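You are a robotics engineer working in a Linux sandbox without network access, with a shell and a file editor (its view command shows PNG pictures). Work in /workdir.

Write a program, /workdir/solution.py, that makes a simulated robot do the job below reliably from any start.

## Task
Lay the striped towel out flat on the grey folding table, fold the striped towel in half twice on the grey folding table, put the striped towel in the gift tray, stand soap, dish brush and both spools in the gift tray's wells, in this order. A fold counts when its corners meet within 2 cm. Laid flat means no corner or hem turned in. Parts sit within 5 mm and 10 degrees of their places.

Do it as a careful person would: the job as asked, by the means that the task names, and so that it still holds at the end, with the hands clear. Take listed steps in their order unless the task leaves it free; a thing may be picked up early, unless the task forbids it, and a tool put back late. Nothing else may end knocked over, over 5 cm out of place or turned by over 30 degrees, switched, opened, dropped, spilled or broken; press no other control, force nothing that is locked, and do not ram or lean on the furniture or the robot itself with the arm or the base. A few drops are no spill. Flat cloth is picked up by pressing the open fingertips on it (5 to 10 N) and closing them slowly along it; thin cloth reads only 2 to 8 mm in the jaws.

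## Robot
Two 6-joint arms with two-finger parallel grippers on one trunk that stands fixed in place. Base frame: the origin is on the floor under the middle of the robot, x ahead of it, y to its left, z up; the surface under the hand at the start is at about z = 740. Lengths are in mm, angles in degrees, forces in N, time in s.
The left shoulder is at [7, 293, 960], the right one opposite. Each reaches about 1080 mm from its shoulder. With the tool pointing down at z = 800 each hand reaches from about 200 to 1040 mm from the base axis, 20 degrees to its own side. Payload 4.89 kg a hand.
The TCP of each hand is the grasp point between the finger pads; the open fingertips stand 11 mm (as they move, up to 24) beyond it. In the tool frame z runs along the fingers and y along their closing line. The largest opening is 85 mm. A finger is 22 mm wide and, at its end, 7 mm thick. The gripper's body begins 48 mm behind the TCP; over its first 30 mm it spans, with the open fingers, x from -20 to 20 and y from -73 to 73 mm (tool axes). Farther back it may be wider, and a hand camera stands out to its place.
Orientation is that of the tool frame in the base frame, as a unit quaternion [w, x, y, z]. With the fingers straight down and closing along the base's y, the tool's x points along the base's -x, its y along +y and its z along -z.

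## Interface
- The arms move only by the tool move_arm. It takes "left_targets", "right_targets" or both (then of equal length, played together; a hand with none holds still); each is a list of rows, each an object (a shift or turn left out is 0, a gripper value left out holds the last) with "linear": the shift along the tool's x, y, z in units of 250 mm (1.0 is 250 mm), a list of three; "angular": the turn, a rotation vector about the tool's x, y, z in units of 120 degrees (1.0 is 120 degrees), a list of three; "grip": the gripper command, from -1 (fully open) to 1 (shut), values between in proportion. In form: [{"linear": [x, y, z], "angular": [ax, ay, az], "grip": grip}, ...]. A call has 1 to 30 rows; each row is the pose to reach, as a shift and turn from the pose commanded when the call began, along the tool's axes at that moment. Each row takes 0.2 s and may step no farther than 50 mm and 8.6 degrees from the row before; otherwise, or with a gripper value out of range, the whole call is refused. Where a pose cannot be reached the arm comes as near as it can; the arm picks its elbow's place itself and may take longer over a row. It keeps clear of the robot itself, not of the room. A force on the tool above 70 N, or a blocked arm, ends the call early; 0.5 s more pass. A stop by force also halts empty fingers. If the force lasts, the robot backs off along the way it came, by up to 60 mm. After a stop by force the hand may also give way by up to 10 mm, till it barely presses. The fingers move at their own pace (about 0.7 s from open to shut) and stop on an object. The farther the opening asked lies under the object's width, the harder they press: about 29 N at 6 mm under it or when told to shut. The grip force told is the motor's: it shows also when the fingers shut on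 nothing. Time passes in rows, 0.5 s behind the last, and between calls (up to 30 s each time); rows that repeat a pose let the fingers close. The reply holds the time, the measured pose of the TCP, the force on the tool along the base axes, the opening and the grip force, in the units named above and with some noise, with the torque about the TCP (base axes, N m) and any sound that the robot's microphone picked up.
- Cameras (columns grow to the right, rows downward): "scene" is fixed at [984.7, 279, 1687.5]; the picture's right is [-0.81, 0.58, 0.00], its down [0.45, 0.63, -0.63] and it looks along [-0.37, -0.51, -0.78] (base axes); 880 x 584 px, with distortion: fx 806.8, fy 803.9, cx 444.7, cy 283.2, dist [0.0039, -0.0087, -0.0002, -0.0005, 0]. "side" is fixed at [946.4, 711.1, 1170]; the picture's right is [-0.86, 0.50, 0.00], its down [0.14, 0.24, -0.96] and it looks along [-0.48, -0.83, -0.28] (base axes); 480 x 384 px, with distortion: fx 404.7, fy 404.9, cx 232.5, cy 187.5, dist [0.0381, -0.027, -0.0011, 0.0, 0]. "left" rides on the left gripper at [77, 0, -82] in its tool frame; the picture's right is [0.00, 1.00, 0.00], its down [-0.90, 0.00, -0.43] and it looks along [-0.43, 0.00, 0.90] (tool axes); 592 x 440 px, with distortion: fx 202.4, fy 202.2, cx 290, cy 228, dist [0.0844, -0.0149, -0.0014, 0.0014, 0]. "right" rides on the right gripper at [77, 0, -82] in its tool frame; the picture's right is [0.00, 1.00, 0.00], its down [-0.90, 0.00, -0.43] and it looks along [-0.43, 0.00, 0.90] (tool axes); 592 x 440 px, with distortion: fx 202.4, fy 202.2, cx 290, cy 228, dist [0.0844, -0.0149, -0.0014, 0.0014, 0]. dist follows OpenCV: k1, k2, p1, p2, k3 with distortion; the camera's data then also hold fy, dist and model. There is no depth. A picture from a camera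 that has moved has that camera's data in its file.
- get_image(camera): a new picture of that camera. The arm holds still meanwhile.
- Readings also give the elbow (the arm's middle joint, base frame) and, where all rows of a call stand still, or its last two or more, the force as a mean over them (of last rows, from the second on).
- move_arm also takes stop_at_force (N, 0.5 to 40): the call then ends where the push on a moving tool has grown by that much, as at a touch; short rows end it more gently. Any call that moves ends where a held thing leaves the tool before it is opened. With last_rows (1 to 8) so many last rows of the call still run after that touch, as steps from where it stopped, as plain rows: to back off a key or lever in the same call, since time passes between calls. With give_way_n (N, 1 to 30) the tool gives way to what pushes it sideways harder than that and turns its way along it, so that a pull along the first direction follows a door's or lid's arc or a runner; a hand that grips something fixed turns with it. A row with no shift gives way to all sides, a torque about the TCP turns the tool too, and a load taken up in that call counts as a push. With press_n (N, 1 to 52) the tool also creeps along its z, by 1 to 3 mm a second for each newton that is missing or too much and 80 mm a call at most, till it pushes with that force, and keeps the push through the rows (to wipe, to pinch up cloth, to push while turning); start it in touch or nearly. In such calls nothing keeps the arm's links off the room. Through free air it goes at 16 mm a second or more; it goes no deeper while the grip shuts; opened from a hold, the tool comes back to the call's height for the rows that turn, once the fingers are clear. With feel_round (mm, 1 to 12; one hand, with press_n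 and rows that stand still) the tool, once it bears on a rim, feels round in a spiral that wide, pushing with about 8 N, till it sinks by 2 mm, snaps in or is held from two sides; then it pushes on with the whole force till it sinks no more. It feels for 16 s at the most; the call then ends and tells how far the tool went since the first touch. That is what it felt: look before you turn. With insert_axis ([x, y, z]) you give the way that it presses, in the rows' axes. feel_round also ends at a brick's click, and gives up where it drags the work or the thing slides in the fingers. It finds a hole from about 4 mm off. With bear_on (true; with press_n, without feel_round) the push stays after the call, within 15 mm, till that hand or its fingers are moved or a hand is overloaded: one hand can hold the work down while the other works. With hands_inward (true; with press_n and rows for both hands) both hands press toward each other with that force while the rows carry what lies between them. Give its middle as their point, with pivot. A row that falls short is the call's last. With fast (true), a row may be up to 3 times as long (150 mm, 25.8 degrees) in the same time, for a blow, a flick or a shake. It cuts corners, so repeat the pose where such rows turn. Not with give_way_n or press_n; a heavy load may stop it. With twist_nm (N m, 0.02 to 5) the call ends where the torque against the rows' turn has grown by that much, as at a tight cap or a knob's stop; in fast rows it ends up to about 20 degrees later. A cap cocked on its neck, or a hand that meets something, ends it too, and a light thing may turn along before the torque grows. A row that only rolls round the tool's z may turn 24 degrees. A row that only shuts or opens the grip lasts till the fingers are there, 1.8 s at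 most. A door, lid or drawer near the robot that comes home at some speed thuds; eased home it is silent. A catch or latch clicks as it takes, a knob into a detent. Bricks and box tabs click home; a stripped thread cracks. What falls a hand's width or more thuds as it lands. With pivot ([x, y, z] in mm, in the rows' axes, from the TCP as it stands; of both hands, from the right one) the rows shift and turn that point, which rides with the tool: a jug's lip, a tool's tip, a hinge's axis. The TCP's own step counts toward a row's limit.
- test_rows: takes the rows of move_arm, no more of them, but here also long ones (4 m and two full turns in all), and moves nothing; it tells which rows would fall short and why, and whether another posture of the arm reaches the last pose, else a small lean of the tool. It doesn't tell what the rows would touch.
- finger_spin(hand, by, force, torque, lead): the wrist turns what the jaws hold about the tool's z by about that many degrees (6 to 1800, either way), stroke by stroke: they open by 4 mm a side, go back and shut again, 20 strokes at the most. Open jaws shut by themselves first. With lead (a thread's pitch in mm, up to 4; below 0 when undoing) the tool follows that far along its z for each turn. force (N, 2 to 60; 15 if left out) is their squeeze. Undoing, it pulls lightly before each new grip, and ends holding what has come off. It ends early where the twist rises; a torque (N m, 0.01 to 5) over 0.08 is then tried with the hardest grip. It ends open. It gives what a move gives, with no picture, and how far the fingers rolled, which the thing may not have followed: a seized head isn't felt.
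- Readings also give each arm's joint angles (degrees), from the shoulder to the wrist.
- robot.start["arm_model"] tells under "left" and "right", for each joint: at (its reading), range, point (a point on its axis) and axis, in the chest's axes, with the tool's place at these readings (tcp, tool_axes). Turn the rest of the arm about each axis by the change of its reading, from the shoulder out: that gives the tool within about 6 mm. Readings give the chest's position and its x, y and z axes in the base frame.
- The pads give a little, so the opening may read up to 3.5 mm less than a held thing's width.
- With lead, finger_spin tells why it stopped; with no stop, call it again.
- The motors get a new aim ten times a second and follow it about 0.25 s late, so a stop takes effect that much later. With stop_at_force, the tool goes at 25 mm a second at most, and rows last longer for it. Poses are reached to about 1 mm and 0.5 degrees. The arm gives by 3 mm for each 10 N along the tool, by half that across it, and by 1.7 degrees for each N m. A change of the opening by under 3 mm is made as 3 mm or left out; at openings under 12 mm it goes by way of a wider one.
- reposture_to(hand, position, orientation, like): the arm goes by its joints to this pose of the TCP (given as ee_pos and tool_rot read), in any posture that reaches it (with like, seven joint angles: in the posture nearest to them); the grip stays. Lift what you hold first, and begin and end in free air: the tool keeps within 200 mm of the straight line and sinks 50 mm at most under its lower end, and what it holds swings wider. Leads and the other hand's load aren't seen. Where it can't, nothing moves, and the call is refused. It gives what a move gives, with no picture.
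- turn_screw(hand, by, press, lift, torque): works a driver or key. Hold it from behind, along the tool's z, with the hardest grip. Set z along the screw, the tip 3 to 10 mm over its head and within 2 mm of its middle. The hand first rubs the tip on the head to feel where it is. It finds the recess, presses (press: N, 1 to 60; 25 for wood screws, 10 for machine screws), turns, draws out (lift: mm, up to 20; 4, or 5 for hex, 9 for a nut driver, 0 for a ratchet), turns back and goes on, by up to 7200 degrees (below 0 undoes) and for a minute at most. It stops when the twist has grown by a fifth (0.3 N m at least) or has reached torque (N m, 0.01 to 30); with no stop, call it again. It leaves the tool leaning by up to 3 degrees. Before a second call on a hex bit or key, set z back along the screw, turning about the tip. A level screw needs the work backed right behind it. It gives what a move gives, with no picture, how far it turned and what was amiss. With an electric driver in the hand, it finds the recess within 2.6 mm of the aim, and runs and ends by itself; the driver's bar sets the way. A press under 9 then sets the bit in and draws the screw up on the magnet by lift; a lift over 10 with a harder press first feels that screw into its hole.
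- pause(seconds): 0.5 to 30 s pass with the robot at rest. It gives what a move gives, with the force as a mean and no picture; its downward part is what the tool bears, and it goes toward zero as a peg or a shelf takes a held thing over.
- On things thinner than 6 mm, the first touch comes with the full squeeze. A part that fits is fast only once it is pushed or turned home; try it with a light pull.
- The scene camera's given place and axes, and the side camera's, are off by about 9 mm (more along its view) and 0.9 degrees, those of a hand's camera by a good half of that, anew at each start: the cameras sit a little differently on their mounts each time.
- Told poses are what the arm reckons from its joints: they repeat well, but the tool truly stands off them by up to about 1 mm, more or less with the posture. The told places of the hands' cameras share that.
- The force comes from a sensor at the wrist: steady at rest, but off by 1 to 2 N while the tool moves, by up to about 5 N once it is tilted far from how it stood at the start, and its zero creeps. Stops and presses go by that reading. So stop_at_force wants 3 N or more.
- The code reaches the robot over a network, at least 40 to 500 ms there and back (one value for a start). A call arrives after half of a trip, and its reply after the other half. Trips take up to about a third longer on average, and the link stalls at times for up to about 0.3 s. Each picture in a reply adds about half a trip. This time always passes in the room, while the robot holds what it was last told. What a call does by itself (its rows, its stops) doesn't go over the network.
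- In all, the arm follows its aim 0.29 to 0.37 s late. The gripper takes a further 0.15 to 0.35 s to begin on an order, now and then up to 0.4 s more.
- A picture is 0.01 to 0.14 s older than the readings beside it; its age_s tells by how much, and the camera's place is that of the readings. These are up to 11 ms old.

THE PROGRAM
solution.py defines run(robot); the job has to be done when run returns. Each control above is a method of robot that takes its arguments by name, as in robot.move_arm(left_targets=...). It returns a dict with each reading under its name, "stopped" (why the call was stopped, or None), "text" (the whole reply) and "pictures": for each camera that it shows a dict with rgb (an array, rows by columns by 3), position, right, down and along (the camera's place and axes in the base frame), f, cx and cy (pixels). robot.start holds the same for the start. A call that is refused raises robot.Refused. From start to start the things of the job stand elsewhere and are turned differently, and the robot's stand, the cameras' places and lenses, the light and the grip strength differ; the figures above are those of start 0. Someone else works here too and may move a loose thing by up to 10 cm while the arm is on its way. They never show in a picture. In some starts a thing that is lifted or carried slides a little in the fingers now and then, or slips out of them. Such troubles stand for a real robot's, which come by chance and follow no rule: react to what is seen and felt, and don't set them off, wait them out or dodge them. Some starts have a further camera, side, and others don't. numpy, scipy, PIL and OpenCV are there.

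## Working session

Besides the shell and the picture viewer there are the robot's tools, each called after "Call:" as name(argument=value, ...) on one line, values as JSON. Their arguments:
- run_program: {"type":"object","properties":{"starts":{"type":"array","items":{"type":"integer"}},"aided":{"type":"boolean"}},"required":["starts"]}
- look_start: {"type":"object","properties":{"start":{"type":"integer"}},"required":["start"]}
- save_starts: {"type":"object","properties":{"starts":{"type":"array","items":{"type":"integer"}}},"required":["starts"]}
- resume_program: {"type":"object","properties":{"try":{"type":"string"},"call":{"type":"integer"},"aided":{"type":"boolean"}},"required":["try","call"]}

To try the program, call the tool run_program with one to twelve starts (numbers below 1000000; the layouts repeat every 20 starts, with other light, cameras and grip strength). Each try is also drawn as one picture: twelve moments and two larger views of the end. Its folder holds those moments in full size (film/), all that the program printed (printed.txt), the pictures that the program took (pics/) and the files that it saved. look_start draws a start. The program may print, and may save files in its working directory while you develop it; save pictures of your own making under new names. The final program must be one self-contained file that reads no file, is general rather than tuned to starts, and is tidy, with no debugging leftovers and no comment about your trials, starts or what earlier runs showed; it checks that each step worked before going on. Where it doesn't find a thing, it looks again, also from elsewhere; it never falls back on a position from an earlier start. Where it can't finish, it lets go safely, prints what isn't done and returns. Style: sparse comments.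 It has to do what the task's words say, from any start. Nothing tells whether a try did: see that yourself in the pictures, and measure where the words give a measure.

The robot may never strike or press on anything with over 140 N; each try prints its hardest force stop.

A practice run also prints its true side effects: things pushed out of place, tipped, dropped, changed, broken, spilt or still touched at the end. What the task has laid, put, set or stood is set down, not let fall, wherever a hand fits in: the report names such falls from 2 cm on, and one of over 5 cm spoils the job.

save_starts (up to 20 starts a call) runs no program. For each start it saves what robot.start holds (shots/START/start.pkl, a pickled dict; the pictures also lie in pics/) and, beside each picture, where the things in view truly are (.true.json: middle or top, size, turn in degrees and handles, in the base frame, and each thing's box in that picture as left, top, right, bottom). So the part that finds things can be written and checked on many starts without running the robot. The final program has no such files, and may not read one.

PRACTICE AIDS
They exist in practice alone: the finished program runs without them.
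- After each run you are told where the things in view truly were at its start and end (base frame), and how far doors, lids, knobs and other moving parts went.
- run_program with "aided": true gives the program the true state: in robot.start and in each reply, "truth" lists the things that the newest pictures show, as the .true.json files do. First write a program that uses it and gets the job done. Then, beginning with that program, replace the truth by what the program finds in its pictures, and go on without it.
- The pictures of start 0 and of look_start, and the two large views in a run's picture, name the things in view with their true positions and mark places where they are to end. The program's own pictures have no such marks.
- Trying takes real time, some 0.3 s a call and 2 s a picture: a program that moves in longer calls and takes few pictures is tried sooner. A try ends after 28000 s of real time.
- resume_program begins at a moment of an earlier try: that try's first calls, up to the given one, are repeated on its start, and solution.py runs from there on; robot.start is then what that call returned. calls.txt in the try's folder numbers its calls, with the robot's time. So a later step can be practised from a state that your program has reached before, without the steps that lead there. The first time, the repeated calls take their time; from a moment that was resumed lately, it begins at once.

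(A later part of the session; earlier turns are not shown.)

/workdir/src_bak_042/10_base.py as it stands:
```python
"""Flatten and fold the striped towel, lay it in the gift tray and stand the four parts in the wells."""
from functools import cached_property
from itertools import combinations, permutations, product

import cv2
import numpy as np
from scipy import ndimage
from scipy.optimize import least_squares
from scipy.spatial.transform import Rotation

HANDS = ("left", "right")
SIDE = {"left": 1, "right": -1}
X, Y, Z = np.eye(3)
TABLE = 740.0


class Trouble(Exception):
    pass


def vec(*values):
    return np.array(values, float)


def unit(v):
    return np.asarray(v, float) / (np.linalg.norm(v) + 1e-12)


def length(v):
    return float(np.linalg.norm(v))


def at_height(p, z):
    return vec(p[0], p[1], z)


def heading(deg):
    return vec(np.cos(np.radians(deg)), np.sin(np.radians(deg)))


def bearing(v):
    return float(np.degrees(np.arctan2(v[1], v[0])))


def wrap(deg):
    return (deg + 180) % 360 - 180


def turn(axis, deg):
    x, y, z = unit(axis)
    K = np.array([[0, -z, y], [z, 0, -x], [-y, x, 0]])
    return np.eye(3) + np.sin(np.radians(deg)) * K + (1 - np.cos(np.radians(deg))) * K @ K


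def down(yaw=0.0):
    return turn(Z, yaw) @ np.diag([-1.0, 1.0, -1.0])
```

```bash
cd /workdir && cat src/10_base.py src/20_rig.py src/30_camera.py
```

```text
"""Flatten and fold the striped towel, lay it in the gift tray and stand the four parts in the wells."""
from contextlib import suppress
from functools import cached_property
from itertools import combinations, permutations, product

import cv2
import numpy as np
from scipy import ndimage
from scipy.optimize import least_squares
from scipy.spatial.transform import Rotation

HANDS = ("left", "right")
SIDE = {"left": 1, "right": -1}
X, Y, Z = np.eye(3)
TABLE = 740.0


class Trouble(Exception):
    pass


def vec(*values):
    return np.array(values, float)


def unit(v):
    return np.asarray(v, float) / (np.linalg.norm(v) + 1e-12)


def length(v):
    return float(np.linalg.norm(v))


def at_height(p, z):
    return vec(p[0], p[1], z)


def heading(deg):
    return vec(np.cos(np.radians(deg)), np.sin(np.radians(deg)))


def bearing(v):
    return float(np.degrees(np.arctan2(v[1], v[0])))


def wrap(deg):
    return (deg + 180) % 360 - 180


def turn(axis, deg):
    x, y, z = unit(axis)
    K = np.array([[0, -z, y], [z, 0, -x], [-y, x, 0]])
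    return np.eye(3) + np.sin(np.radians(deg)) * K + (1 - np.cos(np.radians(deg))) * K @ K


def down(yaw=0.0):
    return turn(Z, yaw) @ np.diag([-1.0, 1.0, -1.0])


def pose(p, yaw=0.0, lean=(0, 0), opening=np.nan):
    """TCP, yaw, the way and angle by which the wrist leans off the vertical, and the opening (nan keeps it)."""
    return vec(*p, yaw, lean[0], lean[1], opening)


def moved(base, by=(0, 0, 0), opening=np.nan):
    return vec(*(base[:3] + by), *base[3:6], opening)


def axes_of(p):
    return turn((-p[5], p[4], 0), np.hypot(p[4], p[5])) @ down(p[3])


def tip_reach(opening):
    """How far the fingertips stand beyond the TCP."""
    return np.sqrt(57 ** 2 - (opening / 2 - 5) ** 2) - 32.3


class Arm:
    JOINTS = [0, 1, 3, 4, 5, 6]

    def __init__(self, start, hand):
        model, chest, axes = start["arm_model"][hand], np.array(start["chest position"]), np.array(start["chest axes"])
        self.zero = np.array(model["at"])[self.JOINTS]
        self.range = np.array(model["range"])[self.JOINTS]
        self.point = chest + np.array(model["point"])[self.JOINTS] @ axes
        self.axis = np.array([unit(a) for a in np.array(model["axis"])[self.JOINTS] @ axes])
        self.tcp = chest + np.array(model["tcp"]) @ axes
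        self.tool = (np.array(model["tool_axes"]) @ axes).T

    def forward(self, q):
        R, t, points, axes = np.eye(3), np.zeros(3), [], []
        for p, a, angle in zip(self.point, self.axis, q - self.zero):
            points.append(R @ p + t)
            axes.append(R @ a)
            S = turn(a, angle)
            R, t = R @ S, R @ (p - S @ p) + t
        return R @ self.tcp + t, R @ self.tool, np.array(points), np.array(axes)

    def solve(self, target, q):
        R = axes_of(target)
        for _ in range(25):
            tcp, tool, points, axes = self.forward(q)
            error = np.r_[target[:3] - tcp, 200 * Rotation.from_matrix(R @ tool.T).as_rotvec()]
            if length(error) < 1:
                inside = np.all((q > self.range[:, 0] + 3) & (q < self.range[:, 1] - 3))
                return q if inside and q[2] > 17 and abs(np.sin(np.radians(q[4]))) > 0.25 else None
            J = np.r_[np.cross(axes, tcp - points).T, 200 * axes.T]
            step = np.degrees(np.linalg.solve(J.T @ J + 20 * np.eye(6), J.T @ error))
            q = q + step * min(1, 23 / np.abs(step).max())

    def spheres(self, q, opening):
        """Spheres (x, y, z, radius) round the arm and hand; the last eight are the fingertips."""
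        tcp, tool, (_, shoulder, elbow, wrist1, wrist2, _), _ = self.forward(q)
        out, head, tip = unit(wrist1 - wrist2), tcp - 242 * tool[:, 2], tip_reach(opening)
        links = [(shoulder, elbow - 131 * out, 62), (elbow - 131 * out, elbow + 15 * out, 62), (elbow, wrist1, 48),
                 (wrist1 + 15 * out, wrist2, 46), (wrist2 - 20 * unit(head - wrist2), head, 46)]
        hand = [((0, 0, -265), (0, 0, -100), 44), ((40, 0, -105), (80, 0, -90), 27), ((-45, 0, -105), (-45, 0, -65), 27)]
        hand += [((0, s * 35, -70), (0, s * (opening / 2 + 14), -35), 19) for s in (-1, 1)]
        hand += [((0, s * (opening / 2 + 4), tip - 32), (0, s * (opening / 2 + 1), tip - 10), 11) for s in (-1, 1)]
        links += [(tcp + tool @ a, tcp + tool @ b, r) for a, b, r in hand]
        return np.vstack([np.c_[np.linspace(a, b, n), np.full(n, r)] for a, b, r in links
                          for n in [2 + int(length(b - a) / r / 0.7)]])


def gap(a, b):
    return (np.linalg.norm(a[:, None, :3] - b[None, :, :3], axis=2) - a[:, None, 3] - b[None, :, 3]).min()


def interpolate(start, legs, pace, angle):
    """Rows of poses along straight legs; each leg maps hands to poses."""
    rows, now = [], dict(start)
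    for leg in legs:
        goal = {h: np.where(np.isnan(leg[h]), now[h], leg[h]) if h in leg else now[h] for h in HANDS}
        steps = max(max(length(d[:3]) / pace, length(d[3:6]) / angle) for d in (goal[h] - now[h] for h in HANDS))
        n = max(1, int(np.ceil(steps - 1e-3)))
        rows += [{h: np.r_[now[h][:6] + i / n * (goal[h] - now[h])[:6], goal[h][6]] for h in HANDS} for i in range(1, n + 1)]
        now = goal
    return rows


class Rig:
    """Moves the hands by absolute poses, plans clear ways and takes pictures."""

    HOME = {"left": pose((400, 420, 1020)), "right": pose((400, -330, 1020))}

    def __init__(self, robot):
        self.robot, self.state = robot, robot.start
        self.arms = {h: Arm(robot.start, h) for h in HANDS}
        self.mounts = {h: np.zeros(6) for h in HANDS}
        self.aim, self.sunk = {}, {h: 0.0 for h in HANDS}
        for h in HANDS:
            self.aim[h] = pose((0, 0, 0), opening=self.width(h) if self.width(h) > 12 else 0)
            self.sync(h)
        self.back = np.inf
        self.wall = min((s[:, 1] - s[:, 3]).min() for s in [self.arms["right"].spheres(self.joints("right"), 85)]) - 20

    def at(self, hand):
        return np.array(self.state[hand + "_ee_pos"], float)

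    def axes(self, hand):
        return Rotation.from_quat(np.roll(self.state[hand + "_tool_rot"], -1)).as_matrix()

    def width(self, hand):
        return self.state[hand + "_gripper_width"]

    def force(self, hand):
        return np.array(self.state[hand + "_force"], float)

    def joints(self, hand):
        return np.array(self.state[hand + "_joint angles"], float)[Arm.JOINTS]

    def commanded(self, hand):
        return self.at(hand) + self.sunk[hand] * self.axes(hand)[:, 2]

    def sync(self, hand):
        R, old = self.axes(hand), self.aim[hand]
        lean = -unit(R[:2, 2]) * np.degrees(np.arccos(np.clip(-R[2, 2], -1, 1)))
        yaw = bearing((turn((lean[1], -lean[0], 0), length(lean)) @ R)[:, 1]) - 90
        self.aim[hand] = pose(self.commanded(hand), old[3] + wrap(yaw - old[3]), lean, old[6])

    def move(self, *legs, pace=45.0, hold=0, **options):
        """Runs the legs; returns why the robot stopped early, if it did."""
        hands = [h for h in HANDS if any(h in leg for leg in legs)]
        rows = interpolate(self.aim, legs, pace, 7.5)
        rows += rows[-1:] * hold
        for chunk in np.array_split(rows, -(-len(rows) // 30)):
            targets = {}
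            for h in hands:
                p, R = self.commanded(h), self.axes(h)
                targets[h + "_targets"] = [
                    {"linear": (R.T @ (row[h][:3] - p) / 250).tolist(),
                     "angular": (np.degrees(Rotation.from_matrix(R.T @ axes_of(row[h])).as_rotvec()) / 120).tolist(),
                     "grip": float(np.clip(1 - row[h][6] / 42.5, -1, 1))} for row in chunk]
            self.state = self.robot.move_arm(**targets, **options)
            stopped = self.state["stopped"]
            for h in hands:
                slack = 18 if self.sunk[h] else 8
                self.aim[h], self.sunk[h] = chunk[-1][h], 0.3 * options.get("press_n", 0)
                off = length(self.at(h) - self.aim[h][:3]) > slack or np.trace(self.axes(h).T @ axes_of(self.aim[h])) < 2.995
                if off or stopped or "press_n" in options:
                    self.sync(h)
                if off and not stopped and "press_n" not in options:
                    stopped = "fell short"
            if stopped:
                return stopped

    def must(self, *legs, **options):
        stopped = self.move(*legs, **options)
        if stopped:
            raise Trouble(f"a move ended early ({stopped})")

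    def grip(self, **openings):
        self.move({h: moved(self.aim[h], opening=w) for h, w in openings.items()})

    def clearance(self, *legs, things=None, enough=-np.inf, skip=0):
        """The least room along the legs, leaving out the first `skip` of them; -inf if out of reach."""
        q, now, least = {h: self.joints(h) for h in HANDS}, self.aim, np.inf
        bodies = {h: self.arms[h].spheres(q[h], now[h][6]) for h in HANDS}
        for k, leg in enumerate(legs):
            rows = interpolate(now, [leg], *((250, 50) if k < skip else (50, 16)))
            for row in rows:
                for h in leg:
                    q[h] = self.arms[h].solve(row[h], q[h])
                    if q[h] is None:
                        return -np.inf
                    if k >= skip or row is rows[-1]:
                        bodies[h] = self.arms[h].spheres(q[h], row[h][6])
                if k >= skip or (row is rows[-1] and k == skip - 1):
                    both = np.vstack([bodies[h] for h in leg])
                    least = min(least, gap(*bodies.values()), (both[:, 1] - both[:, 3]).min() - self.wall, self.back - (both[:, 0] + both[:, 3]).max(),
                                *((bodies[h][:-8, 2] - bodies[h][:-8, 3]).min() - TABLE + 8 for h in leg),
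                                np.inf if things is None else gap(both, things) + 8)
                    if least < enough:
                        return least
            now = rows[-1]
        return least

    def travel(self, floor=TABLE + 130, **goals):
        """Takes hands to poses by a way that is clear, over the height `floor`; the other hand makes room if need be."""
        def raised(p, back=0):
            return moved(p, vec(-back, 0, max(0, floor - p[2])))

        ends = {h: np.r_[raised(p)[:6], p[6]] for h, p in goals.items()}
        low = [h for h in HANDS if self.aim[h][2] < floor - 5]
        rises = [{h: raised(self.aim[h], back) for h in low} for back in (0, 50)]
        rises.append({**self.HOME, **rises[0]})
        singles = [{h: p} for h, p in ends.items()]
        away = {h: self.HOME[h] for h in HANDS if h not in goals}
        routes = [[ends], singles, singles[::-1], [{**away, **ends}], [away, ends], [self.HOME, ends],
                  *([{h: self.HOME[h]}, self.HOME, *order] for h in HANDS for order in (singles, singles[::-1]))]
        sink = {h: p for h, p in goals.items() if p[2] < floor}
        for rise, need, route in product(rises, (25, 8, 0), routes):
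            legs = [leg for leg in (rise, *route, sink) if leg]
            if self.clearance(*legs, enough=need, skip=bool(rise)) >= need:
                return self.must(*legs)
        raise Trouble("no clear way for the hands")

    def retreat(self):
        """Lifts both hands and takes them home, by the joints if no straight way is clear."""
        try:
            self.travel(**self.HOME)
        except Trouble:
            for h in sorted(HANDS, key=lambda h: -self.at(h)[2]):
                self.move({h: moved(self.aim[h], Z * max(0, TABLE + 160 - self.aim[h][2]))})
                with suppress(self.robot.Refused):
                    self.state = self.robot.reposture_to(hand=h, position=self.HOME[h][:3].tolist(), orientation=[0.0, 0.0, 1.0, 0.0],
                                                         like=list(self.robot.start[h + "_joint angles"]))
                    self.aim[h][3], self.sunk[h] = 0, 0.0
                    self.sync(h)

    def view_pose(self, hand, target, distance, yaw=0.0, lean=(0, 0)):
        """A pose from which the target shows in the part of the picture that the fingers leave free."""
        R = axes_of(pose(target, yaw, lean))
        return pose(target - R @ (distance * unit((-0.15, 0, 1)) + vec(77, 0, -82)), yaw, lean, 85)

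    def look(self, hand):
        return View(self.robot.get_image(camera=hand)["pictures"][hand], hand, self.mounts, self.width(hand))

    def look_at(self, target, options):
        """A view of the target by the first of the options (hand, distance, yaw, lean) that has room."""
        for hand, *how in options:
            goal, other = self.view_pose(hand, target, *how), HANDS[hand == "left"]
            if self.clearance({hand: goal, other: self.HOME[other]}, skip=1) > 15:
                self.travel(**{hand: goal})
                return self.look(hand)


class View:
    """A hand camera's picture, with the pose corrected by the estimated error of its mount."""

    def __init__(self, picture, hand, mounts, opening=85.0):
        self.picture, self.hand, self.mounts = picture, hand, mounts
        self.rgb = np.asarray(picture["rgb"])
        self.K = np.array([[picture["f"], 0, picture["cx"]], [0, picture["fy"], picture["cy"]], [0, 0, 1]], float)
        self.dist = np.array(picture["dist"], float)
        self.log = np.log(self.rgb.astype(np.float32) + 8)
        self.free = np.zeros(self.rgb.shape[:2], np.uint8)
        self.free[2:-2, 2:-2] = 1
        inner, outer = 0.9 * opening - 22, 0.9 * opening + 62
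        for s in (-1, 1):
            outline = [(inner, 0), (outer - 18, 0), (outer + 25, 55), (330, 130), (330, 230), (0, 230), (0, 95), (inner + 15, 95)]
            cv2.fillPoly(self.free, [np.int32([(picture["cx"] + s * u, picture["cy"] + 8 + v) for u, v in outline])], 0)

    @cached_property
    def chroma(self):
        """Red and blue against green, measured from the grey of the table."""
        values = self.log[..., ::2] - self.log[..., 1:2]
        some = values[self.free > 0][::23]
        grey = np.median(some[some[:, 0] - some[:, 1] < np.percentile(some[:, 0] - some[:, 1], 15) + 0.22], axis=0)
        return values - grey

    def pose(self, error=None):
        error = self.mounts[self.hand] if error is None else error
        axes = np.array([self.picture[k] for k in ("right", "down", "along")], float).T
        return np.array(self.picture["position"], float) + axes @ error[:3], axes @ Rotation.from_rotvec(np.radians(error[3:])).as_matrix()

    def project(self, points, error=None):
        position, axes = self.pose(error)
        d = (np.asarray(points, float) - position) @ axes
        x, y = (d[..., i] / np.maximum(d[..., 2], 1e-3) for i in (0, 1))
        k1, k2, p1, p2, k3 = self.dist
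        r2 = np.minimum(x * x + y * y, 4.5)
        s = 1 + r2 * (k1 + r2 * (k2 + r2 * k3))
        u, v = x * s + 2 * p1 * x * y + p2 * (r2 + 2 * x * x), y * s + p1 * (r2 + 2 * y * y) + 2 * p2 * x * y
        return np.stack([self.K[0, 2] + self.K[0, 0] * u, self.K[1, 2] + self.K[1, 1] * v], -1)

    def sample(self, image, points):
        uv = np.clip(self.project(points), -9, 9999).astype(np.float32)
        values = cv2.remap(image, uv[..., 0], uv[..., 1], cv2.INTER_LINEAR)
        return values, cv2.remap(self.free, uv[..., 0], uv[..., 1], cv2.INTER_NEAREST) > 0


class Grid:
    """A level raster over the table: rows run along x, columns along y."""

    def __init__(self, centre, half, step):
        self.step = step
        self.origin = np.asarray(centre[:2], float) - half
        self.shape = tuple((2 * np.broadcast_to(half, 2) / step).astype(int) + 1)

    def xy(self, cells):
        return self.origin + self.step * np.asarray(cells, float)

    def cell(self, xy):
        return (np.asarray(xy, float)[..., :2] - self.origin) / self.step

    def points(self, z):
        xy = self.xy(np.moveaxis(np.indices(self.shape), 0, -1))
        return np.dstack([xy, np.full(self.shape, z)])


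def find_edges(view, image, points, normals, reach):
    """Pixels near the given points where the image rises most steeply along the normals."""
    uv = view.project(points)
    way = view.project(points + normals) - uv
    offsets = np.linspace(-reach, reach, 33)
    offsets = np.r_[2 * offsets[0] - offsets[1], offsets, 2 * offsets[-1] - offsets[-2]]
    values, seen = view.sample(image, points[:, None] + offsets[:, None] * normals[:, None])
    slope = (values[:, 2:] - values[:, :-2]) / (offsets[2] - offsets[0])
    slope = ndimage.gaussian_filter1d(slope, 1.5, axis=1, mode="nearest")
    best = (slope * np.exp(-0.5 * (offsets[1:-1] / reach) ** 2)).argmax(1).clip(1, 31)
    before, peak, after = (slope[np.arange(len(best)), best + i] for i in (-1, 0, 1))
    shift = offsets[best + 1] + (offsets[1] - offsets[0]) * np.clip((before - after) / np.minimum(before - 2 * peak + after, -1e-9) / 2, -1, 1)
    along = view.project(points + np.cross(normals, Z)) - uv
    across = along[:, ::-1] * (1, -1) / (np.linalg.norm(along, axis=1)[:, None] + 1e-9)
    steep = peak / (np.abs((way * across).sum(1)) + 1e-9)
    valid = seen.all(1) & (best > 1) & (best < 31)
    return view.project(points + shift[:, None] * normals), across, np.where(valid, steep, 0), seen.all(1)
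```

```bash
cd /workdir && cat src/60_job.py
```

```text
class Job:
    def __init__(self, robot):
        self.rig = Rig(robot)

    def survey_room(self):
        """Finds the tray, calibrates both hand cameras on it, and finds the wall and the table's near edge."""
        rig = self.rig
        views = [View(rig.state["pictures"][h], h, rig.mounts) for h in HANDS if h in rig.state.get("pictures", {})]
        sights = [Tray.sight(v) for v in views]
        for hand, x, y in (("right", 520, -300), ("left", 560, 0), ("right", 700, -300), ("left", 560, 300)):
            if max((s[1] for s in sights), default=0) > 0.65:
                break
            rig.travel(**{hand: pose((x, y, 1060), opening=85)})
            views.append(rig.look(hand))
            sights.append(Tray.sight(views[-1]))
        self.tray, fit = max(sights, key=lambda s: s[1])
        if fit < 0.5:
            raise Trouble("the gift tray was not found")
        for attempt in range(3):
            middle = self.tray.world(vec(35, 0, Tray.PLATE))
            plans = [("right", 300, 0, (0, 0)), ("right", 230, 0, (-20, 10)), ("right", 250, 80, (0, 20)), ("right", 230, 140, (-15, 5)),
                     ("left", 300, 0, (0, 25)), ("left", 270, 80, (-10, 35)), ("left", 250, -70, (-15, 20))]
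            for hand, distance, yaw, lean in plans:
                views.append(rig.look_at(middle, [(hand, distance + k, yaw, np.add(lean, (-k / 5, k / 3))) for k in (0, 25, 50)]))
            rig.travel(left=pose(at_height(middle[:2] + (60, 370), 1020), opening=85), right=pose(at_height(middle[:2] - (60, 0), 1060), opening=85))
            views = [v for v in views if v] + [rig.look(h) for h in HANDS]
            tray, fit = self.tray.refine(views, rig.mounts)
            if fit > 0.7:
                self.tray = tray
                break
            self.tray, views = Tray.sight(views[-1])[0], []
            rig.mounts.update({h: np.zeros(6) for h in HANDS})
        else:
            raise Trouble("the cameras could not be checked against the tray")
        x, y = self.tray.place[:2]
        rig.wall = y - 128 - self.step_in(views, (x + 50, y - 140), -Y, 450, 150, 1)
        self.edge = x - 127 - self.step_in(views, (x - 135, y + 150), -X, 250, 250, -1)
        rig.back = self.edge + 690
        self.middle = vec(np.clip(560, self.edge + 200, self.edge + 330), y + 126 + LONG / 2 + 65)

    def find_tray(self, views):
        """Follows the tray, which may have been pushed."""
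        tray, fit = self.tray.refine(views, reaches=(8, 5, 3, 2.5))
        self.note("tray %s %.2f" % (tray.place - self.tray.place, fit))
        if fit < 0.45:
            tray, fit = max((Tray.sight(v)[0].refine(views) for v in views), key=lambda f: f[1])
        if fit > 0.45:
            self.tray = tray

    @staticmethod
    def step_in(views, origin, way, far, wide, sign):
        """How far from the origin, along the way, a straight line crosses at which the table turns brighter (sign 1) or darker."""
        points = at_height(origin, TABLE) + np.arange(0, far, 2)[:, None, None] * way + np.arange(-wide, wide, 4)[:, None] * np.cross(way, Z)
        rises = []
        for view in views:
            values, seen = view.sample(view.log.mean(2), points)
            rises.append(np.where(seen[6:] & seen[:-6], sign * (values[6:] - values[:-6]), np.nan))
        rises = np.ma.masked_invalid(np.hstack(rises))
        return 2 * np.argmax(np.ma.median(rises, axis=1).filled(0) * (rises.count(1) > 40)) + 6

    def off_table(self, points):
        return (points[..., 0] < self.edge - 10) | (points[..., 1] < self.tray.place[1] - 110)

    def see_towel(self, near=None, hands=HANDS):
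        """Looks with the given hands, and again from elsewhere until all of the towel shows."""
        rig, views = self.rig, []
        centre, cloth = self.middle if near is None else near, None
        for shift in ((0, 0), (0, 0), (-130, 0), (130, 0), (0, 200), (0, -200)):
            for k in (1, 0.9, 0.8, 0.6, 0.4):
                x, y = k * (centre + shift) + (1 - k) * vec(500, 0)
                goals = {h: pose((x + 35, y + SIDE[h] * 120 * (len(hands) - 1), 1010), opening=85) for h in hands}
                if rig.clearance(goals, skip=1) > 10:
                    rig.travel(**goals)
                    views += [rig.look(h) for h in hands]
                    break
            cloth = Cloth(views, self.middle - (0, 35), vec(380, 495), self.off_table)
            if cloth.whole or (len(hands) == 1 and cloth.area > 4000):
                break
            if cloth.area > 1000:
                centre = (cloth.points.min(0) + cloth.points.max(0)) / 2
        if cloth.area < 4000:
            raise Trouble("the striped towel was not found")
        cloth.views = views
        return cloth

    def pinch(self, grasps, force=8, thick=False):
        """Presses the open fingertips on the cloth and closes them; grasps map hands to (pose, slide while closing)."""
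        rig = self.rig
        rig.must({h: pose(at_height(p, TABLE + tip_reach(p[6]) + (16 if thick else 7)), p[3], p[4:6], p[6]) for h, (p, _) in grasps.items()}, pace=30)
        rig.move({h: moved(rig.aim[h]) for h in grasps}, hold=7 if thick else 3, press_n=force)
        rig.move(*({h: moved(rig.aim[h], at_height(np.multiply(t, slide), (tip_reach(w) - tip_reach(p[6])) / 2), w)
                    for h, (p, slide) in grasps.items() for w in [(1 - t) * p[6]]} for t in (0.25, 0.5, 0.75, 1, 1)), press_n=force)
        return all(rig.width(h) > 0.8 for h in grasps)

    def stroke(self, places, shifts, force=5):
        """Presses the shut fingertips on the cloth at two places and slides them by the shifts; a hand with none pins the cloth."""
        rig, options = self.rig, []
        for order, turned in product(((0, 1), (1, 0)), product((0, 60, -60), repeat=2)):
            start = {h: pose(at_height(places[i], TABLE + tip_reach(0) + 7), yaw, opening=0) for h, i, yaw in zip(HANDS, order, turned)}
            end = {h: moved(start[h], at_height(shifts[i], 0)) for h, i in zip(HANDS, order)}
            options.append((min(rig.clearance(start, end, skip=1, enough=0), 25) - sum(map(abs, turned)) / 30, order, start))
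            if options[-1][0] > 20:
                break
        room, order, start = max(options, key=lambda o: o[0])
        if room < 0 or min(self.tray.distance(np.add(places, shifts))) < 20:
            return False
        rig.travel(TABLE + 70, **{h: moved(p, 30 * Z, 0) for h, p in start.items()})
        rig.must(start, pace=30)
        sliding = {h: at_height(shifts[i], 0) for h, i in zip(HANDS, order) if length(shifts[i])}
        for h in set(HANDS) - set(sliding):
            rig.move({h: moved(rig.aim[h])}, hold=5, press_n=16, bear_on=True)
        rig.move({h: moved(rig.aim[h]) for h in sliding}, hold=3, press_n=force)
        rig.move({h: moved(rig.aim[h], shift) for h, shift in sliding.items()}, pace=8, hold=1, press_n=force)
        rig.move({h: moved(rig.aim[h], 45 * Z) for h in HANDS}, pace=25)
        return True

    def let_go(self, hands=HANDS):
        rig = self.rig
        rig.grip(**{h: max(50, rig.aim[h][6]) for h in hands})
        rig.move({h: moved(rig.aim[h], Z * max(0, TABLE + 130 - rig.aim[h][2])) for h in hands})

    def grasp_poses(self, xy, yaws, opening):
        if max(self.tray.distance(xy) - 8, self.tray.depth_in_bay(xy)) < opening / 2 + 14 or xy[0] < self.edge + 25:
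            return []
        return [pose(at_height(xy, TABLE + 40), yaw, opening=opening) for yaw in sorted(yaws, key=abs) if abs(yaw) < 215]

    def hang_out(self, places, skip=0, opening=44, force=9):
        """Hangs the towel from one of the places (point, closing line) and draws it out, so that its farthest corner trails."""
        rig = self.rig
        for k in range(0, 90, 15):
            x, start = max(520, self.edge + 135) - k, max(self.tray.place[1] + 165, -90) + k
            top = pose((x, start, 1250))
            if rig.clearance({"left": moved(top, 12 * Z), "right": rig.HOME["right"]}, skip=1) > 5:
                break
        options = []
        for xy, way in places:
            for grasp in self.grasp_poses(xy, bearing(way) + vec(-270, -90, 90, 270), opening) if xy is not None else ():
                if rig.clearance({"left": grasp, "right": rig.HOME["right"]}, {"left": top}, skip=1, enough=5) > 5:
                    options.append(grasp)
                    break
        if not options:
            raise Trouble("no part of the towel can be reached")
        grasp = options[skip % len(options)]
        rig.travel(left=moved(grasp, 60 * Z, opening), right=rig.HOME["right"])
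        if not self.pinch({"left": (grasp, (0, 0))}, force, thick=True):
            return False
        rise = moved(rig.aim["left"], 140 * Z)
        if rig.move({"left": rise}, {"left": top}, pace=40, hold=4) or rig.width("left") < 0.8:
            return False
        path = [{"left": pose((x, start + ahead, z))} for ahead, z in ((15, 1215), (150, 1150), (530, TABLE + 105))]
        return not rig.move(*path, pace=36) and rig.width("left") > 0.8

    def take_trailing_tip(self):
        rig = self.rig
        held = rig.at("left")[:2]
        cloth, beyond = self.see_towel(held - (0, 350), ["right"]), held + (0, 150)
        tip = cloth.points[np.linalg.norm(cloth.points - beyond, axis=1).argmax()]
        corners = [c for c in cloth.corners() if c.score > 0.84 and length(c.xy - beyond) > length(tip - beyond) - 40]
        self.note("trailing", cloth, corners)
        xy, way = cloth.spot(corners[0].xy if corners else tip, 44, unit(held - tip))
        for grasp in self.grasp_poses(xy, [wrap(bearing(way) - 90)], 44) if xy is not None else ():
            if rig.clearance({"right": moved(grasp, 90 * Z, 44)}, {"right": grasp}, enough=5) > 5:
                rig.must({"right": moved(grasp, 90 * Z, 44)})
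                return self.pinch({"right": (grasp, 22 * way)}, thick=True)

    def take_pair(self, cloth, ends):
        """Pinches a hem at both ends; gives the side, along x, on which the towel will hang from the hands."""
        rig, options = self.rig, []
        places = [(c.at(37, 10), c.along) if c.score else cloth.spot(c.at(25, 8), 40, c.along) for c in ends]
        if any(xy is None for xy, _ in places):
            return 0
        for order in ((0, 1), (1, 0)):
            choices = []
            for h, i in zip(HANDS, order):
                xy, way = places[i]
                yaw = wrap(bearing(way) + 90 * SIDE[h])
                choices.append(self.grasp_poses(xy, [yaw, yaw - 360 * np.sign(yaw)], 40))
            for pair in product(*choices):
                grasps = dict(zip(HANDS, pair))
                span = length(pair[0][:2] - pair[1][:2]) - 45
                room = rig.clearance(grasps, {h: moved(p, 100 * Z) for h, p in grasps.items()}, self.holding(span, self.middle, 1040), skip=1, enough=5)
                if room > 5:
                    options.append((abs(pair[0][3]) + abs(pair[1][3]) - 3 * min(room, 30), order, grasps))
        if not options:
            return 0
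        _, order, grasps = min(options, key=lambda o: o[0])
        rig.travel(**{h: moved(p, 60 * Z, 40) for h, p in grasps.items()})
        if not self.pinch({h: (grasps[h], 20 * places[i][1]) for h, i in zip(HANDS, order)}, thick=not ends[1].score):
            return 0
        yaw = grasps[HANDS[order.index(0)]][3]
        return np.sign(ends[0].inward @ heading(yaw))

    @staticmethod
    def holding(span, xy, z, lean=0):
        return {h: pose((xy[0], xy[1] + SIDE[h] * span / 2, z), 0, (lean, 0)) for h in HANDS}

    def stretch_and_lay(self, side, across=False, over=False):
        """Draws the towel taut between the hands and drags it down so that it trails to the given side; gives the span."""
        rig = self.rig
        span = length(rig.at("left")[:2] - rig.at("right")[:2]) - 5
        x, y = self.middle + (0, 30 * across)
        if rig.move({h: moved(rig.aim[h], Z * max(0, TABLE + 125 - rig.aim[h][2])) for h in HANDS}, self.holding(span, (x, y), 1045), pace=36):
            return 0
        if "force" not in str(rig.move(self.holding(480, (x, y), 1045), pace=5, stop_at_force=3.5)) or min(map(rig.width, HANDS)) < 0.8:
            return 0
        span = rig.at("left")[1] - rig.at("right")[1] - 4
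        self.note("span %.0f" % span)
        y = max(y, self.tray.place[1] + 126 + span / 2 + 95)
        end = x - side * (WIDE / 2 - 20)
        for run, lean in ((390, 0), (390, -12), (390, -24), (340, -24), (280, -24)):
            path = [self.holding(span, (max(end + side * run * k, 270), y), z, lean * k)
                    for k, z in ((1, 1015), (0.62, 955), (0.08, TABLE + 72), (0, TABLE + 62))]
            if rig.clearance(*path, enough=0) > 0:
                break
        if rig.move(path[0], pace=30, hold=2) or rig.move(*path[1:], pace=30):
            return 0
        if over:
            rig.move(self.holding(span - 20, (end - side * 25, y), TABLE + 40), pace=12)
            return span
        # The last bit goes back and inward, which sweeps the hanging corners out from under the hem.
        if rig.move(self.holding(span - 50, (end + side * 12, y), TABLE + 29), pace=12):
            return 0
        rig.move({h: moved(rig.aim[h]) for h in HANDS}, hold=4, press_n=6)
        spread = ((0, 8, 12), (0, 16, 24), (0, 24, 36), (0, 30, 46), (8, 37, 46), (15, 44, 46), (22, 50, 46), (27, 53, 46))
        rig.move(*({h: moved(rig.aim[h], vec(-side * back, SIDE[h] * out, tip_reach(w) - tip_reach(0)), w) for h in HANDS}
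                   for back, out, w in spread), press_n=6)
        return span

    def flatten(self):
        """Hangs the towel by a hem and lays it down again until it lies flat; gives its corners."""
        rig, hung, stalls, best, last, narrow = self.rig, 0, 0, 0, None, 0
        for attempt in range(40):
            cloth, under = self.see_towel(), False
            ring = cloth.sheet()
            self.note("flatten %d %.2f" % (attempt, cloth.area / LONG / WIDE), cloth, cloth.corners())
            if ring is not None:
                ring, under = self.smooth(ring, 4 + attempt / 6)
                if ring is not None:
                    return ring
                cloth = self.see_towel()
            corners, under = cloth.corners(), under or narrow > 1
            stalls, best = (0, cloth.area) if cloth.area > 1.04 * best else (stalls + 1, best)
            good = [c for c in corners if c.score > 0.85]
            pairs = [(a.score + b.score + length(a.xy - b.xy) / LONG + 0.2 * (a.whole + b.whole), (a, b))
                     for a, b in combinations(good, 2) if a.hem == b.hem and 190 < length(a.xy - b.xy) < LONG + 20]
            for corner in good:
                end, run = cloth.hem_end(corner)
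                if run > 290:
                    pairs.append((corner.score + 0.7 + run / LONG, (corner, end)))
            side = 0
            for _, ends in sorted(pairs, key=lambda p: 0.05 * (p[1][0].hem == last) - p[0]) if stalls < 2 + 4 * (best > 0.85 * LONG * WIDE) else ():
                side = self.take_pair(cloth, ends)
                if side or rig.aim["left"][6] == 0:
                    self.note("pair %s %s side %d under %d" % (ends[0].xy, ends[1].xy, side, under))
                    last = ends[0].hem
                    break
            if side:
                # Cloth that is tucked under the towel comes free when the towel is turned over.
                span = self.stretch_and_lay(-side if under else side, over=under)
                narrow = narrow + 1 if span < 275 and best > 0.7 * LONG * WIDE and not under else 0
            elif rig.aim["left"][6] > 0:
                places = [(c.at(32, 15), c.along) for c in corners if c.score > 0.86]
                places += [cloth.spot(tip, 44) for tip in (*cloth.tips(), cloth.points.mean(0))]
                if self.hang_out(places, hung // 2) and self.take_trailing_tip():
                    self.stretch_and_lay(1, across=True)
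                hung, stalls, best, last, narrow = hung + 1, 0, 0, None, 0
            self.put_down()
        raise Trouble("the towel could not be laid flat")

    def unfold(self, pack):
        """Opens a folded towel: a small, light pinch at its open corner takes the top layer alone."""
        for force in (3, 5, 8):
            hung = self.hang_out([(pack.at(*pack.high - (36, 28)), pack.along)], 0, 30, force)
            self.note("unfold %d w%.1f" % (force, self.rig.width("left")))
            if hung and self.take_trailing_tip():
                self.stretch_and_lay(1, across=True)
            self.put_down()
            if hung:
                return

    def close_ups(self, places, level=TABLE + 2):
        """The cloth round each of the places as seen from close above; None where no hand gets there."""
        rig, found = self.rig, [None] * len(places)
        for pair in np.argsort([p[0] for p in places]).reshape(-1, 2):
            hands = dict(zip(HANDS, sorted(pair, key=lambda i: -places[i][1])))
            goals = {h: rig.view_pose(h, at_height(places[i], level), 165) for h, i in hands.items()}
            if rig.clearance(goals, skip=1) > 15:
                rig.travel(TABLE + 60, **goals)
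                views = {i: rig.look(h) for h, i in hands.items()}
            else:
                views = {i: rig.look_at(at_height(places[i], level), [(k, 165, 0, (lean, 0)) for lean in (0, -20, 20) for k in (h, HANDS[h == "left"])])
                         for h, i in hands.items()}
            for i, view in views.items():
                found[i] = view and Cloth([view], places[i], 100, step=1, level=level)
        return found

    def smooth(self, sheet, slack):
        """Strokes the open towel flat and square; gives its corners or None, and whether a corner is caught under it."""
        full, ring = np.linalg.norm(sheet[:, None] - sheet, axis=2), sheet
        cuts, shortfalls = np.full(4, np.inf), np.full((4, 4), np.inf)
        for _ in range(10):
            cloths = self.close_ups(ring)
            seen = [cloth and next((c for c in cloth.corners() if c.score > 0.8 and length(c.xy - p) < 45 and c.inward @ (sheet.mean(0) - p) > 60), None)
                    for cloth, p in zip(cloths, sheet)]
            whole = [i for i, c in enumerate(seen) if c and c.whole]
            if None in cloths or not whole:
                break
            sheet = sheet + np.median([seen[i].xy - sheet[i] for i in whole], axis=0)
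            ring = np.array([c.xy if i in whole else p for i, (c, p) in enumerate(zip(seen, sheet))])
            short = full - np.linalg.norm(ring[:, None] - ring, axis=2)
            self.note("smooth %s whole %s" % (short[np.triu_indices(4, 1)].round(), whole))
            inner = ring + 12 * np.array([unit(sheet.mean(0) - p) for p in ring])
            if len(whole) < 4:
                gaps = {i: min(cloths[i].points - ring[i], key=length, default=vec(99, 0)) for i in set(range(4)) - set(whole)}
                i, cut = max(gaps.items(), key=lambda g: length(g[1]))
                self.note("flap %d %s" % (i, cut))
                if length(cut) > min(36, 0.75 * cuts[i] - 1):
                    return None, cuts[i] < np.inf
                cuts[i] = length(cut)
                way = unit(cut + (inner[i] - ring[i]) / 2)
                flap = (2 * length(cut) + 8) * way
                done = self.stroke([ring[i] + flap, ring[i] + 240 * unit(way + unit(inner[i] - ring[i]))], [-flap - 4 * way, vec(0, 0)], 4)
            elif short.max() > slack:
                pair = np.unravel_index(short.argmax(), short.shape)
                if short.max() > 0.8 * shortfalls[pair]:
                    return None, short.max() > 12
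                shortfalls[pair] = short.max()
                apart = (short.max() / 2 + 6) * unit(ring[pair[0]] - ring[pair[1]])
                done = self.stroke(inner[list(pair)], [apart, -apart])
            else:
                pack = Pack(self.see_towel())
                widths = [np.ptp(pack.extent(1, u)) - WIDE for u in np.linspace(pack.low[0] + 25, pack.high[0] - 25, 9)]
                lengths = [np.ptp(pack.extent(0, v, 32)) - LONG for v in np.linspace(pack.low[1] + 45, pack.high[1] - 45, 4)]
                self.note("edges %s %s" % (np.round(widths), np.round(lengths)))
                return ring if min(widths) > -10 and min(lengths) > -16 else None, False
            if not done:
                break
        return None, False

    def see_pack(self, near, level, keep_out=None):
        """The folded towel from straight above; it is sought if it does not lie near the place."""
        for attempt in range(3):
            view = self.rig.look_at(at_height(near, level), [(h, 290, 0, (lean, 0)) for lean in (0, -20) for h in HANDS[::-1]])
            cloth = view and Cloth([view], near, 220, keep_out or self.off_table, 1, level)
            pack = Pack(cloth) if cloth and cloth.area > 4000 else None
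            if keep_out or (pack and length(pack.middle - near) < 25):
                break
            points = (cloth if pack else self.see_towel()).points
            near = (points.min(0) + points.max(0)) / 2
        return pack

    @staticmethod
    def lay_path(hold, end, toward, hang, drag, lean, floor=TABLE):
        """Poses that lift a towel which hangs by `hang`, drag it down along `toward` and end at `end`."""
        middle, across = np.mean([p[:2] for p in hold.values()], axis=0), vec(-toward[1], toward[0])
        spin = wrap(4 * (bearing(toward) - next(iter(hold.values()))[3])) / 4
        path = [{h: pose(at_height(p, floor + hang + 60), p[3]) for h, p in hold.items()}]
        for back, height, tilt in ((hang + drag + 35, hang + 55, 0), (hang + drag - 55, hang + 10, 0.2), (30, 52, 0.9), (0, 35, 1)):
            path.append({h: pose(at_height(end - back * toward + (turn(Z, spin)[:2, :2] @ (p[:2] - middle) @ across) * across, floor + height),
                                 p[3] + spin, tilt * lean * toward) for h, p in hold.items()})
        return path

    def fold(self, places, line, toward, centre, half, opening, force):
        """Pinches the middle line, lifts the towel so that its halves hang together, and lays it over."""
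        rig, options, hang = self.rig, [], half - opening / 2 + 5
        for hands, shift, *turns in product(permutations(HANDS), (0, 40), (0, -180, 180), (0, -180, 180)):
            hold = {h: pose(at_height(p, TABLE + 40), wrap(2 * bearing(line)) / 2 + t, opening=opening) for h, p, t in zip(hands, places, turns)}
            path = self.lay_path(hold, centre + (half / 2 - 7 - shift) * toward, toward, hang, 55, 40)
            path.append({h: moved(p, -45 * axes_of(p)[:, 2]) for h, p in path[-1].items()})
            room = rig.clearance(hold, *path, skip=1, enough=3)
            options.append((min(room, 30) - (shift + sum(abs(p[3]) for p in hold.values())) / 20 if room > 3 else -np.inf, hold, path))
        room, hold, path = max(options, key=lambda o: o[0])
        if room > -np.inf and min(self.tray.distance(places)) > opening / 2 + 15:
            rig.travel(**{h: moved(p, 50 * Z, opening) for h, p in hold.items()})
            if self.pinch({h: (p, (0, 0)) for h, p in hold.items()}, force, opening > 50):
                self.note("pinched")
                if not rig.move(*path[:2], pace=25, hold=3) and min(map(rig.width, HANDS)) > 0.8 and not rig.move(*path[2:-1], pace=22):
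                    self.note("laid")
                    rig.grip(left=24, right=24)
                    rig.move(path[-1], pace=15)
        self.put_down()
        return np.mean([p[:2] for p in path[-2].values()], axis=0) - (half / 2 - 7) * toward

    def fold_long(self, ring):
        a, b = ring[:2].mean(0) + (0, self.shift), ring[2:].mean(0) + (0, self.shift)
        line = unit(b - a)
        return self.fold([a + 15 * line, b - 15 * line], line, -Y[:2], self.middle, LONG / 2, 38, 8)

    def fold_across(self, pack):
        places = [pack.at(u, pack.extent(1, u).mean() + bias) for u, bias in zip(pack.high[0] - vec(22, 170), self.bias)]
        return self.fold(places, pack.along, -X[:2], vec(max(self.middle[0], 600), self.middle[1]), WIDE / 2 + 7, *self.second)

    def stow(self, pack, grip=63):
        """Takes the packet by its last crease, with one finger of each hand on it and one beside it, and lays it in the bay."""
        rig, opening, inward, toward = self.rig, grip + 10, pack.across, -self.tray.turn[:2, 0]
        crease = pack.hem((pack.low[0] + pack.high[0]) / 2, 112)[0] - 124
        hold = {h: pose(at_height(pack.at(u, crease + grip - opening / 2), TABLE + 40), bearing(inward) - 90 * SIDE[h], opening=opening)
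                for h, u in (("left", pack.high[0] - 22), ("right", pack.low[0] + 24))}
        held = {h: moved(p, at_height(opening / 2 * inward, 0)) for h, p in hold.items()}
        for drag, lean in product((45, 25, 5), (0, 12, 24, 36)):
            path = self.lay_path(held, self.tray.bay() + (74 - grip) * toward, toward, 139 - grip, drag, 0, Tray.FLOOR)
            path = [{h: moved(p, rise * Z) + pose(0 * Z, 0, k * lean * toward, 0) for h, p in path[i].items()}
                    for i, rise, k in ((0, 30, 0), (1, 30, 1), (1, 14, 1), (2, 10, 0.8), (3, 0, 0.1), (4, 0, 0))]
            if rig.clearance(hold, *path, skip=1, enough=0) > 0 and rig.clearance({"left": moved(path[1]["left"], 15 * X)}, skip=1) > -np.inf:
                break
        else:
            return
        self.note("stow drag %d lean %d" % (drag, lean))
        rig.travel(**{h: moved(p, 50 * Z, opening) for h, p in hold.items()})
        if self.pinch({h: (p, opening / 2 * inward) for h, p in hold.items()}, thick=True):
            self.note("stow pinched")
            if not (rig.move(path[0], pace=25, hold=3) or rig.move(*path[1:3], pace=30, hold=3) or rig.move(*path[3:], pace=22)):
                rig.move({h: moved(rig.aim[h]) for h in HANDS}, hold=5, press_n=6)
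                self.note("stow down")
                rig.move(*({h: moved(rig.aim[h], at_height(w / 2 * toward, tip_reach(w) - tip_reach(0)), w) for h in HANDS}
                           for w in np.linspace(16, grip - 4, 4)), press_n=6)
                rig.move({h: moved(rig.aim[h], 90 * Z) for h in HANDS})
        self.put_down()

    def put_down(self):
        """Lowers whatever cloth the hands still hold, opens them and lifts them clear."""
        rig = self.rig
        holding = [h for h in HANDS if rig.aim[h][6] < 12 and rig.width(h) > 0.8 and rig.aim[h][2] > TABLE + 70]
        if holding:
            rig.move({h: moved(rig.aim[h], (TABLE + 70 - rig.aim[h][2]) * Z) for h in holding}, pace=35)
        self.let_go()

    def see_bay(self):
        return self.see_pack(self.tray.bay(), TABLE + 15, lambda points: self.tray.depth_in_bay(points) < -25)

    def note(self, *a, **k):
        pass
```

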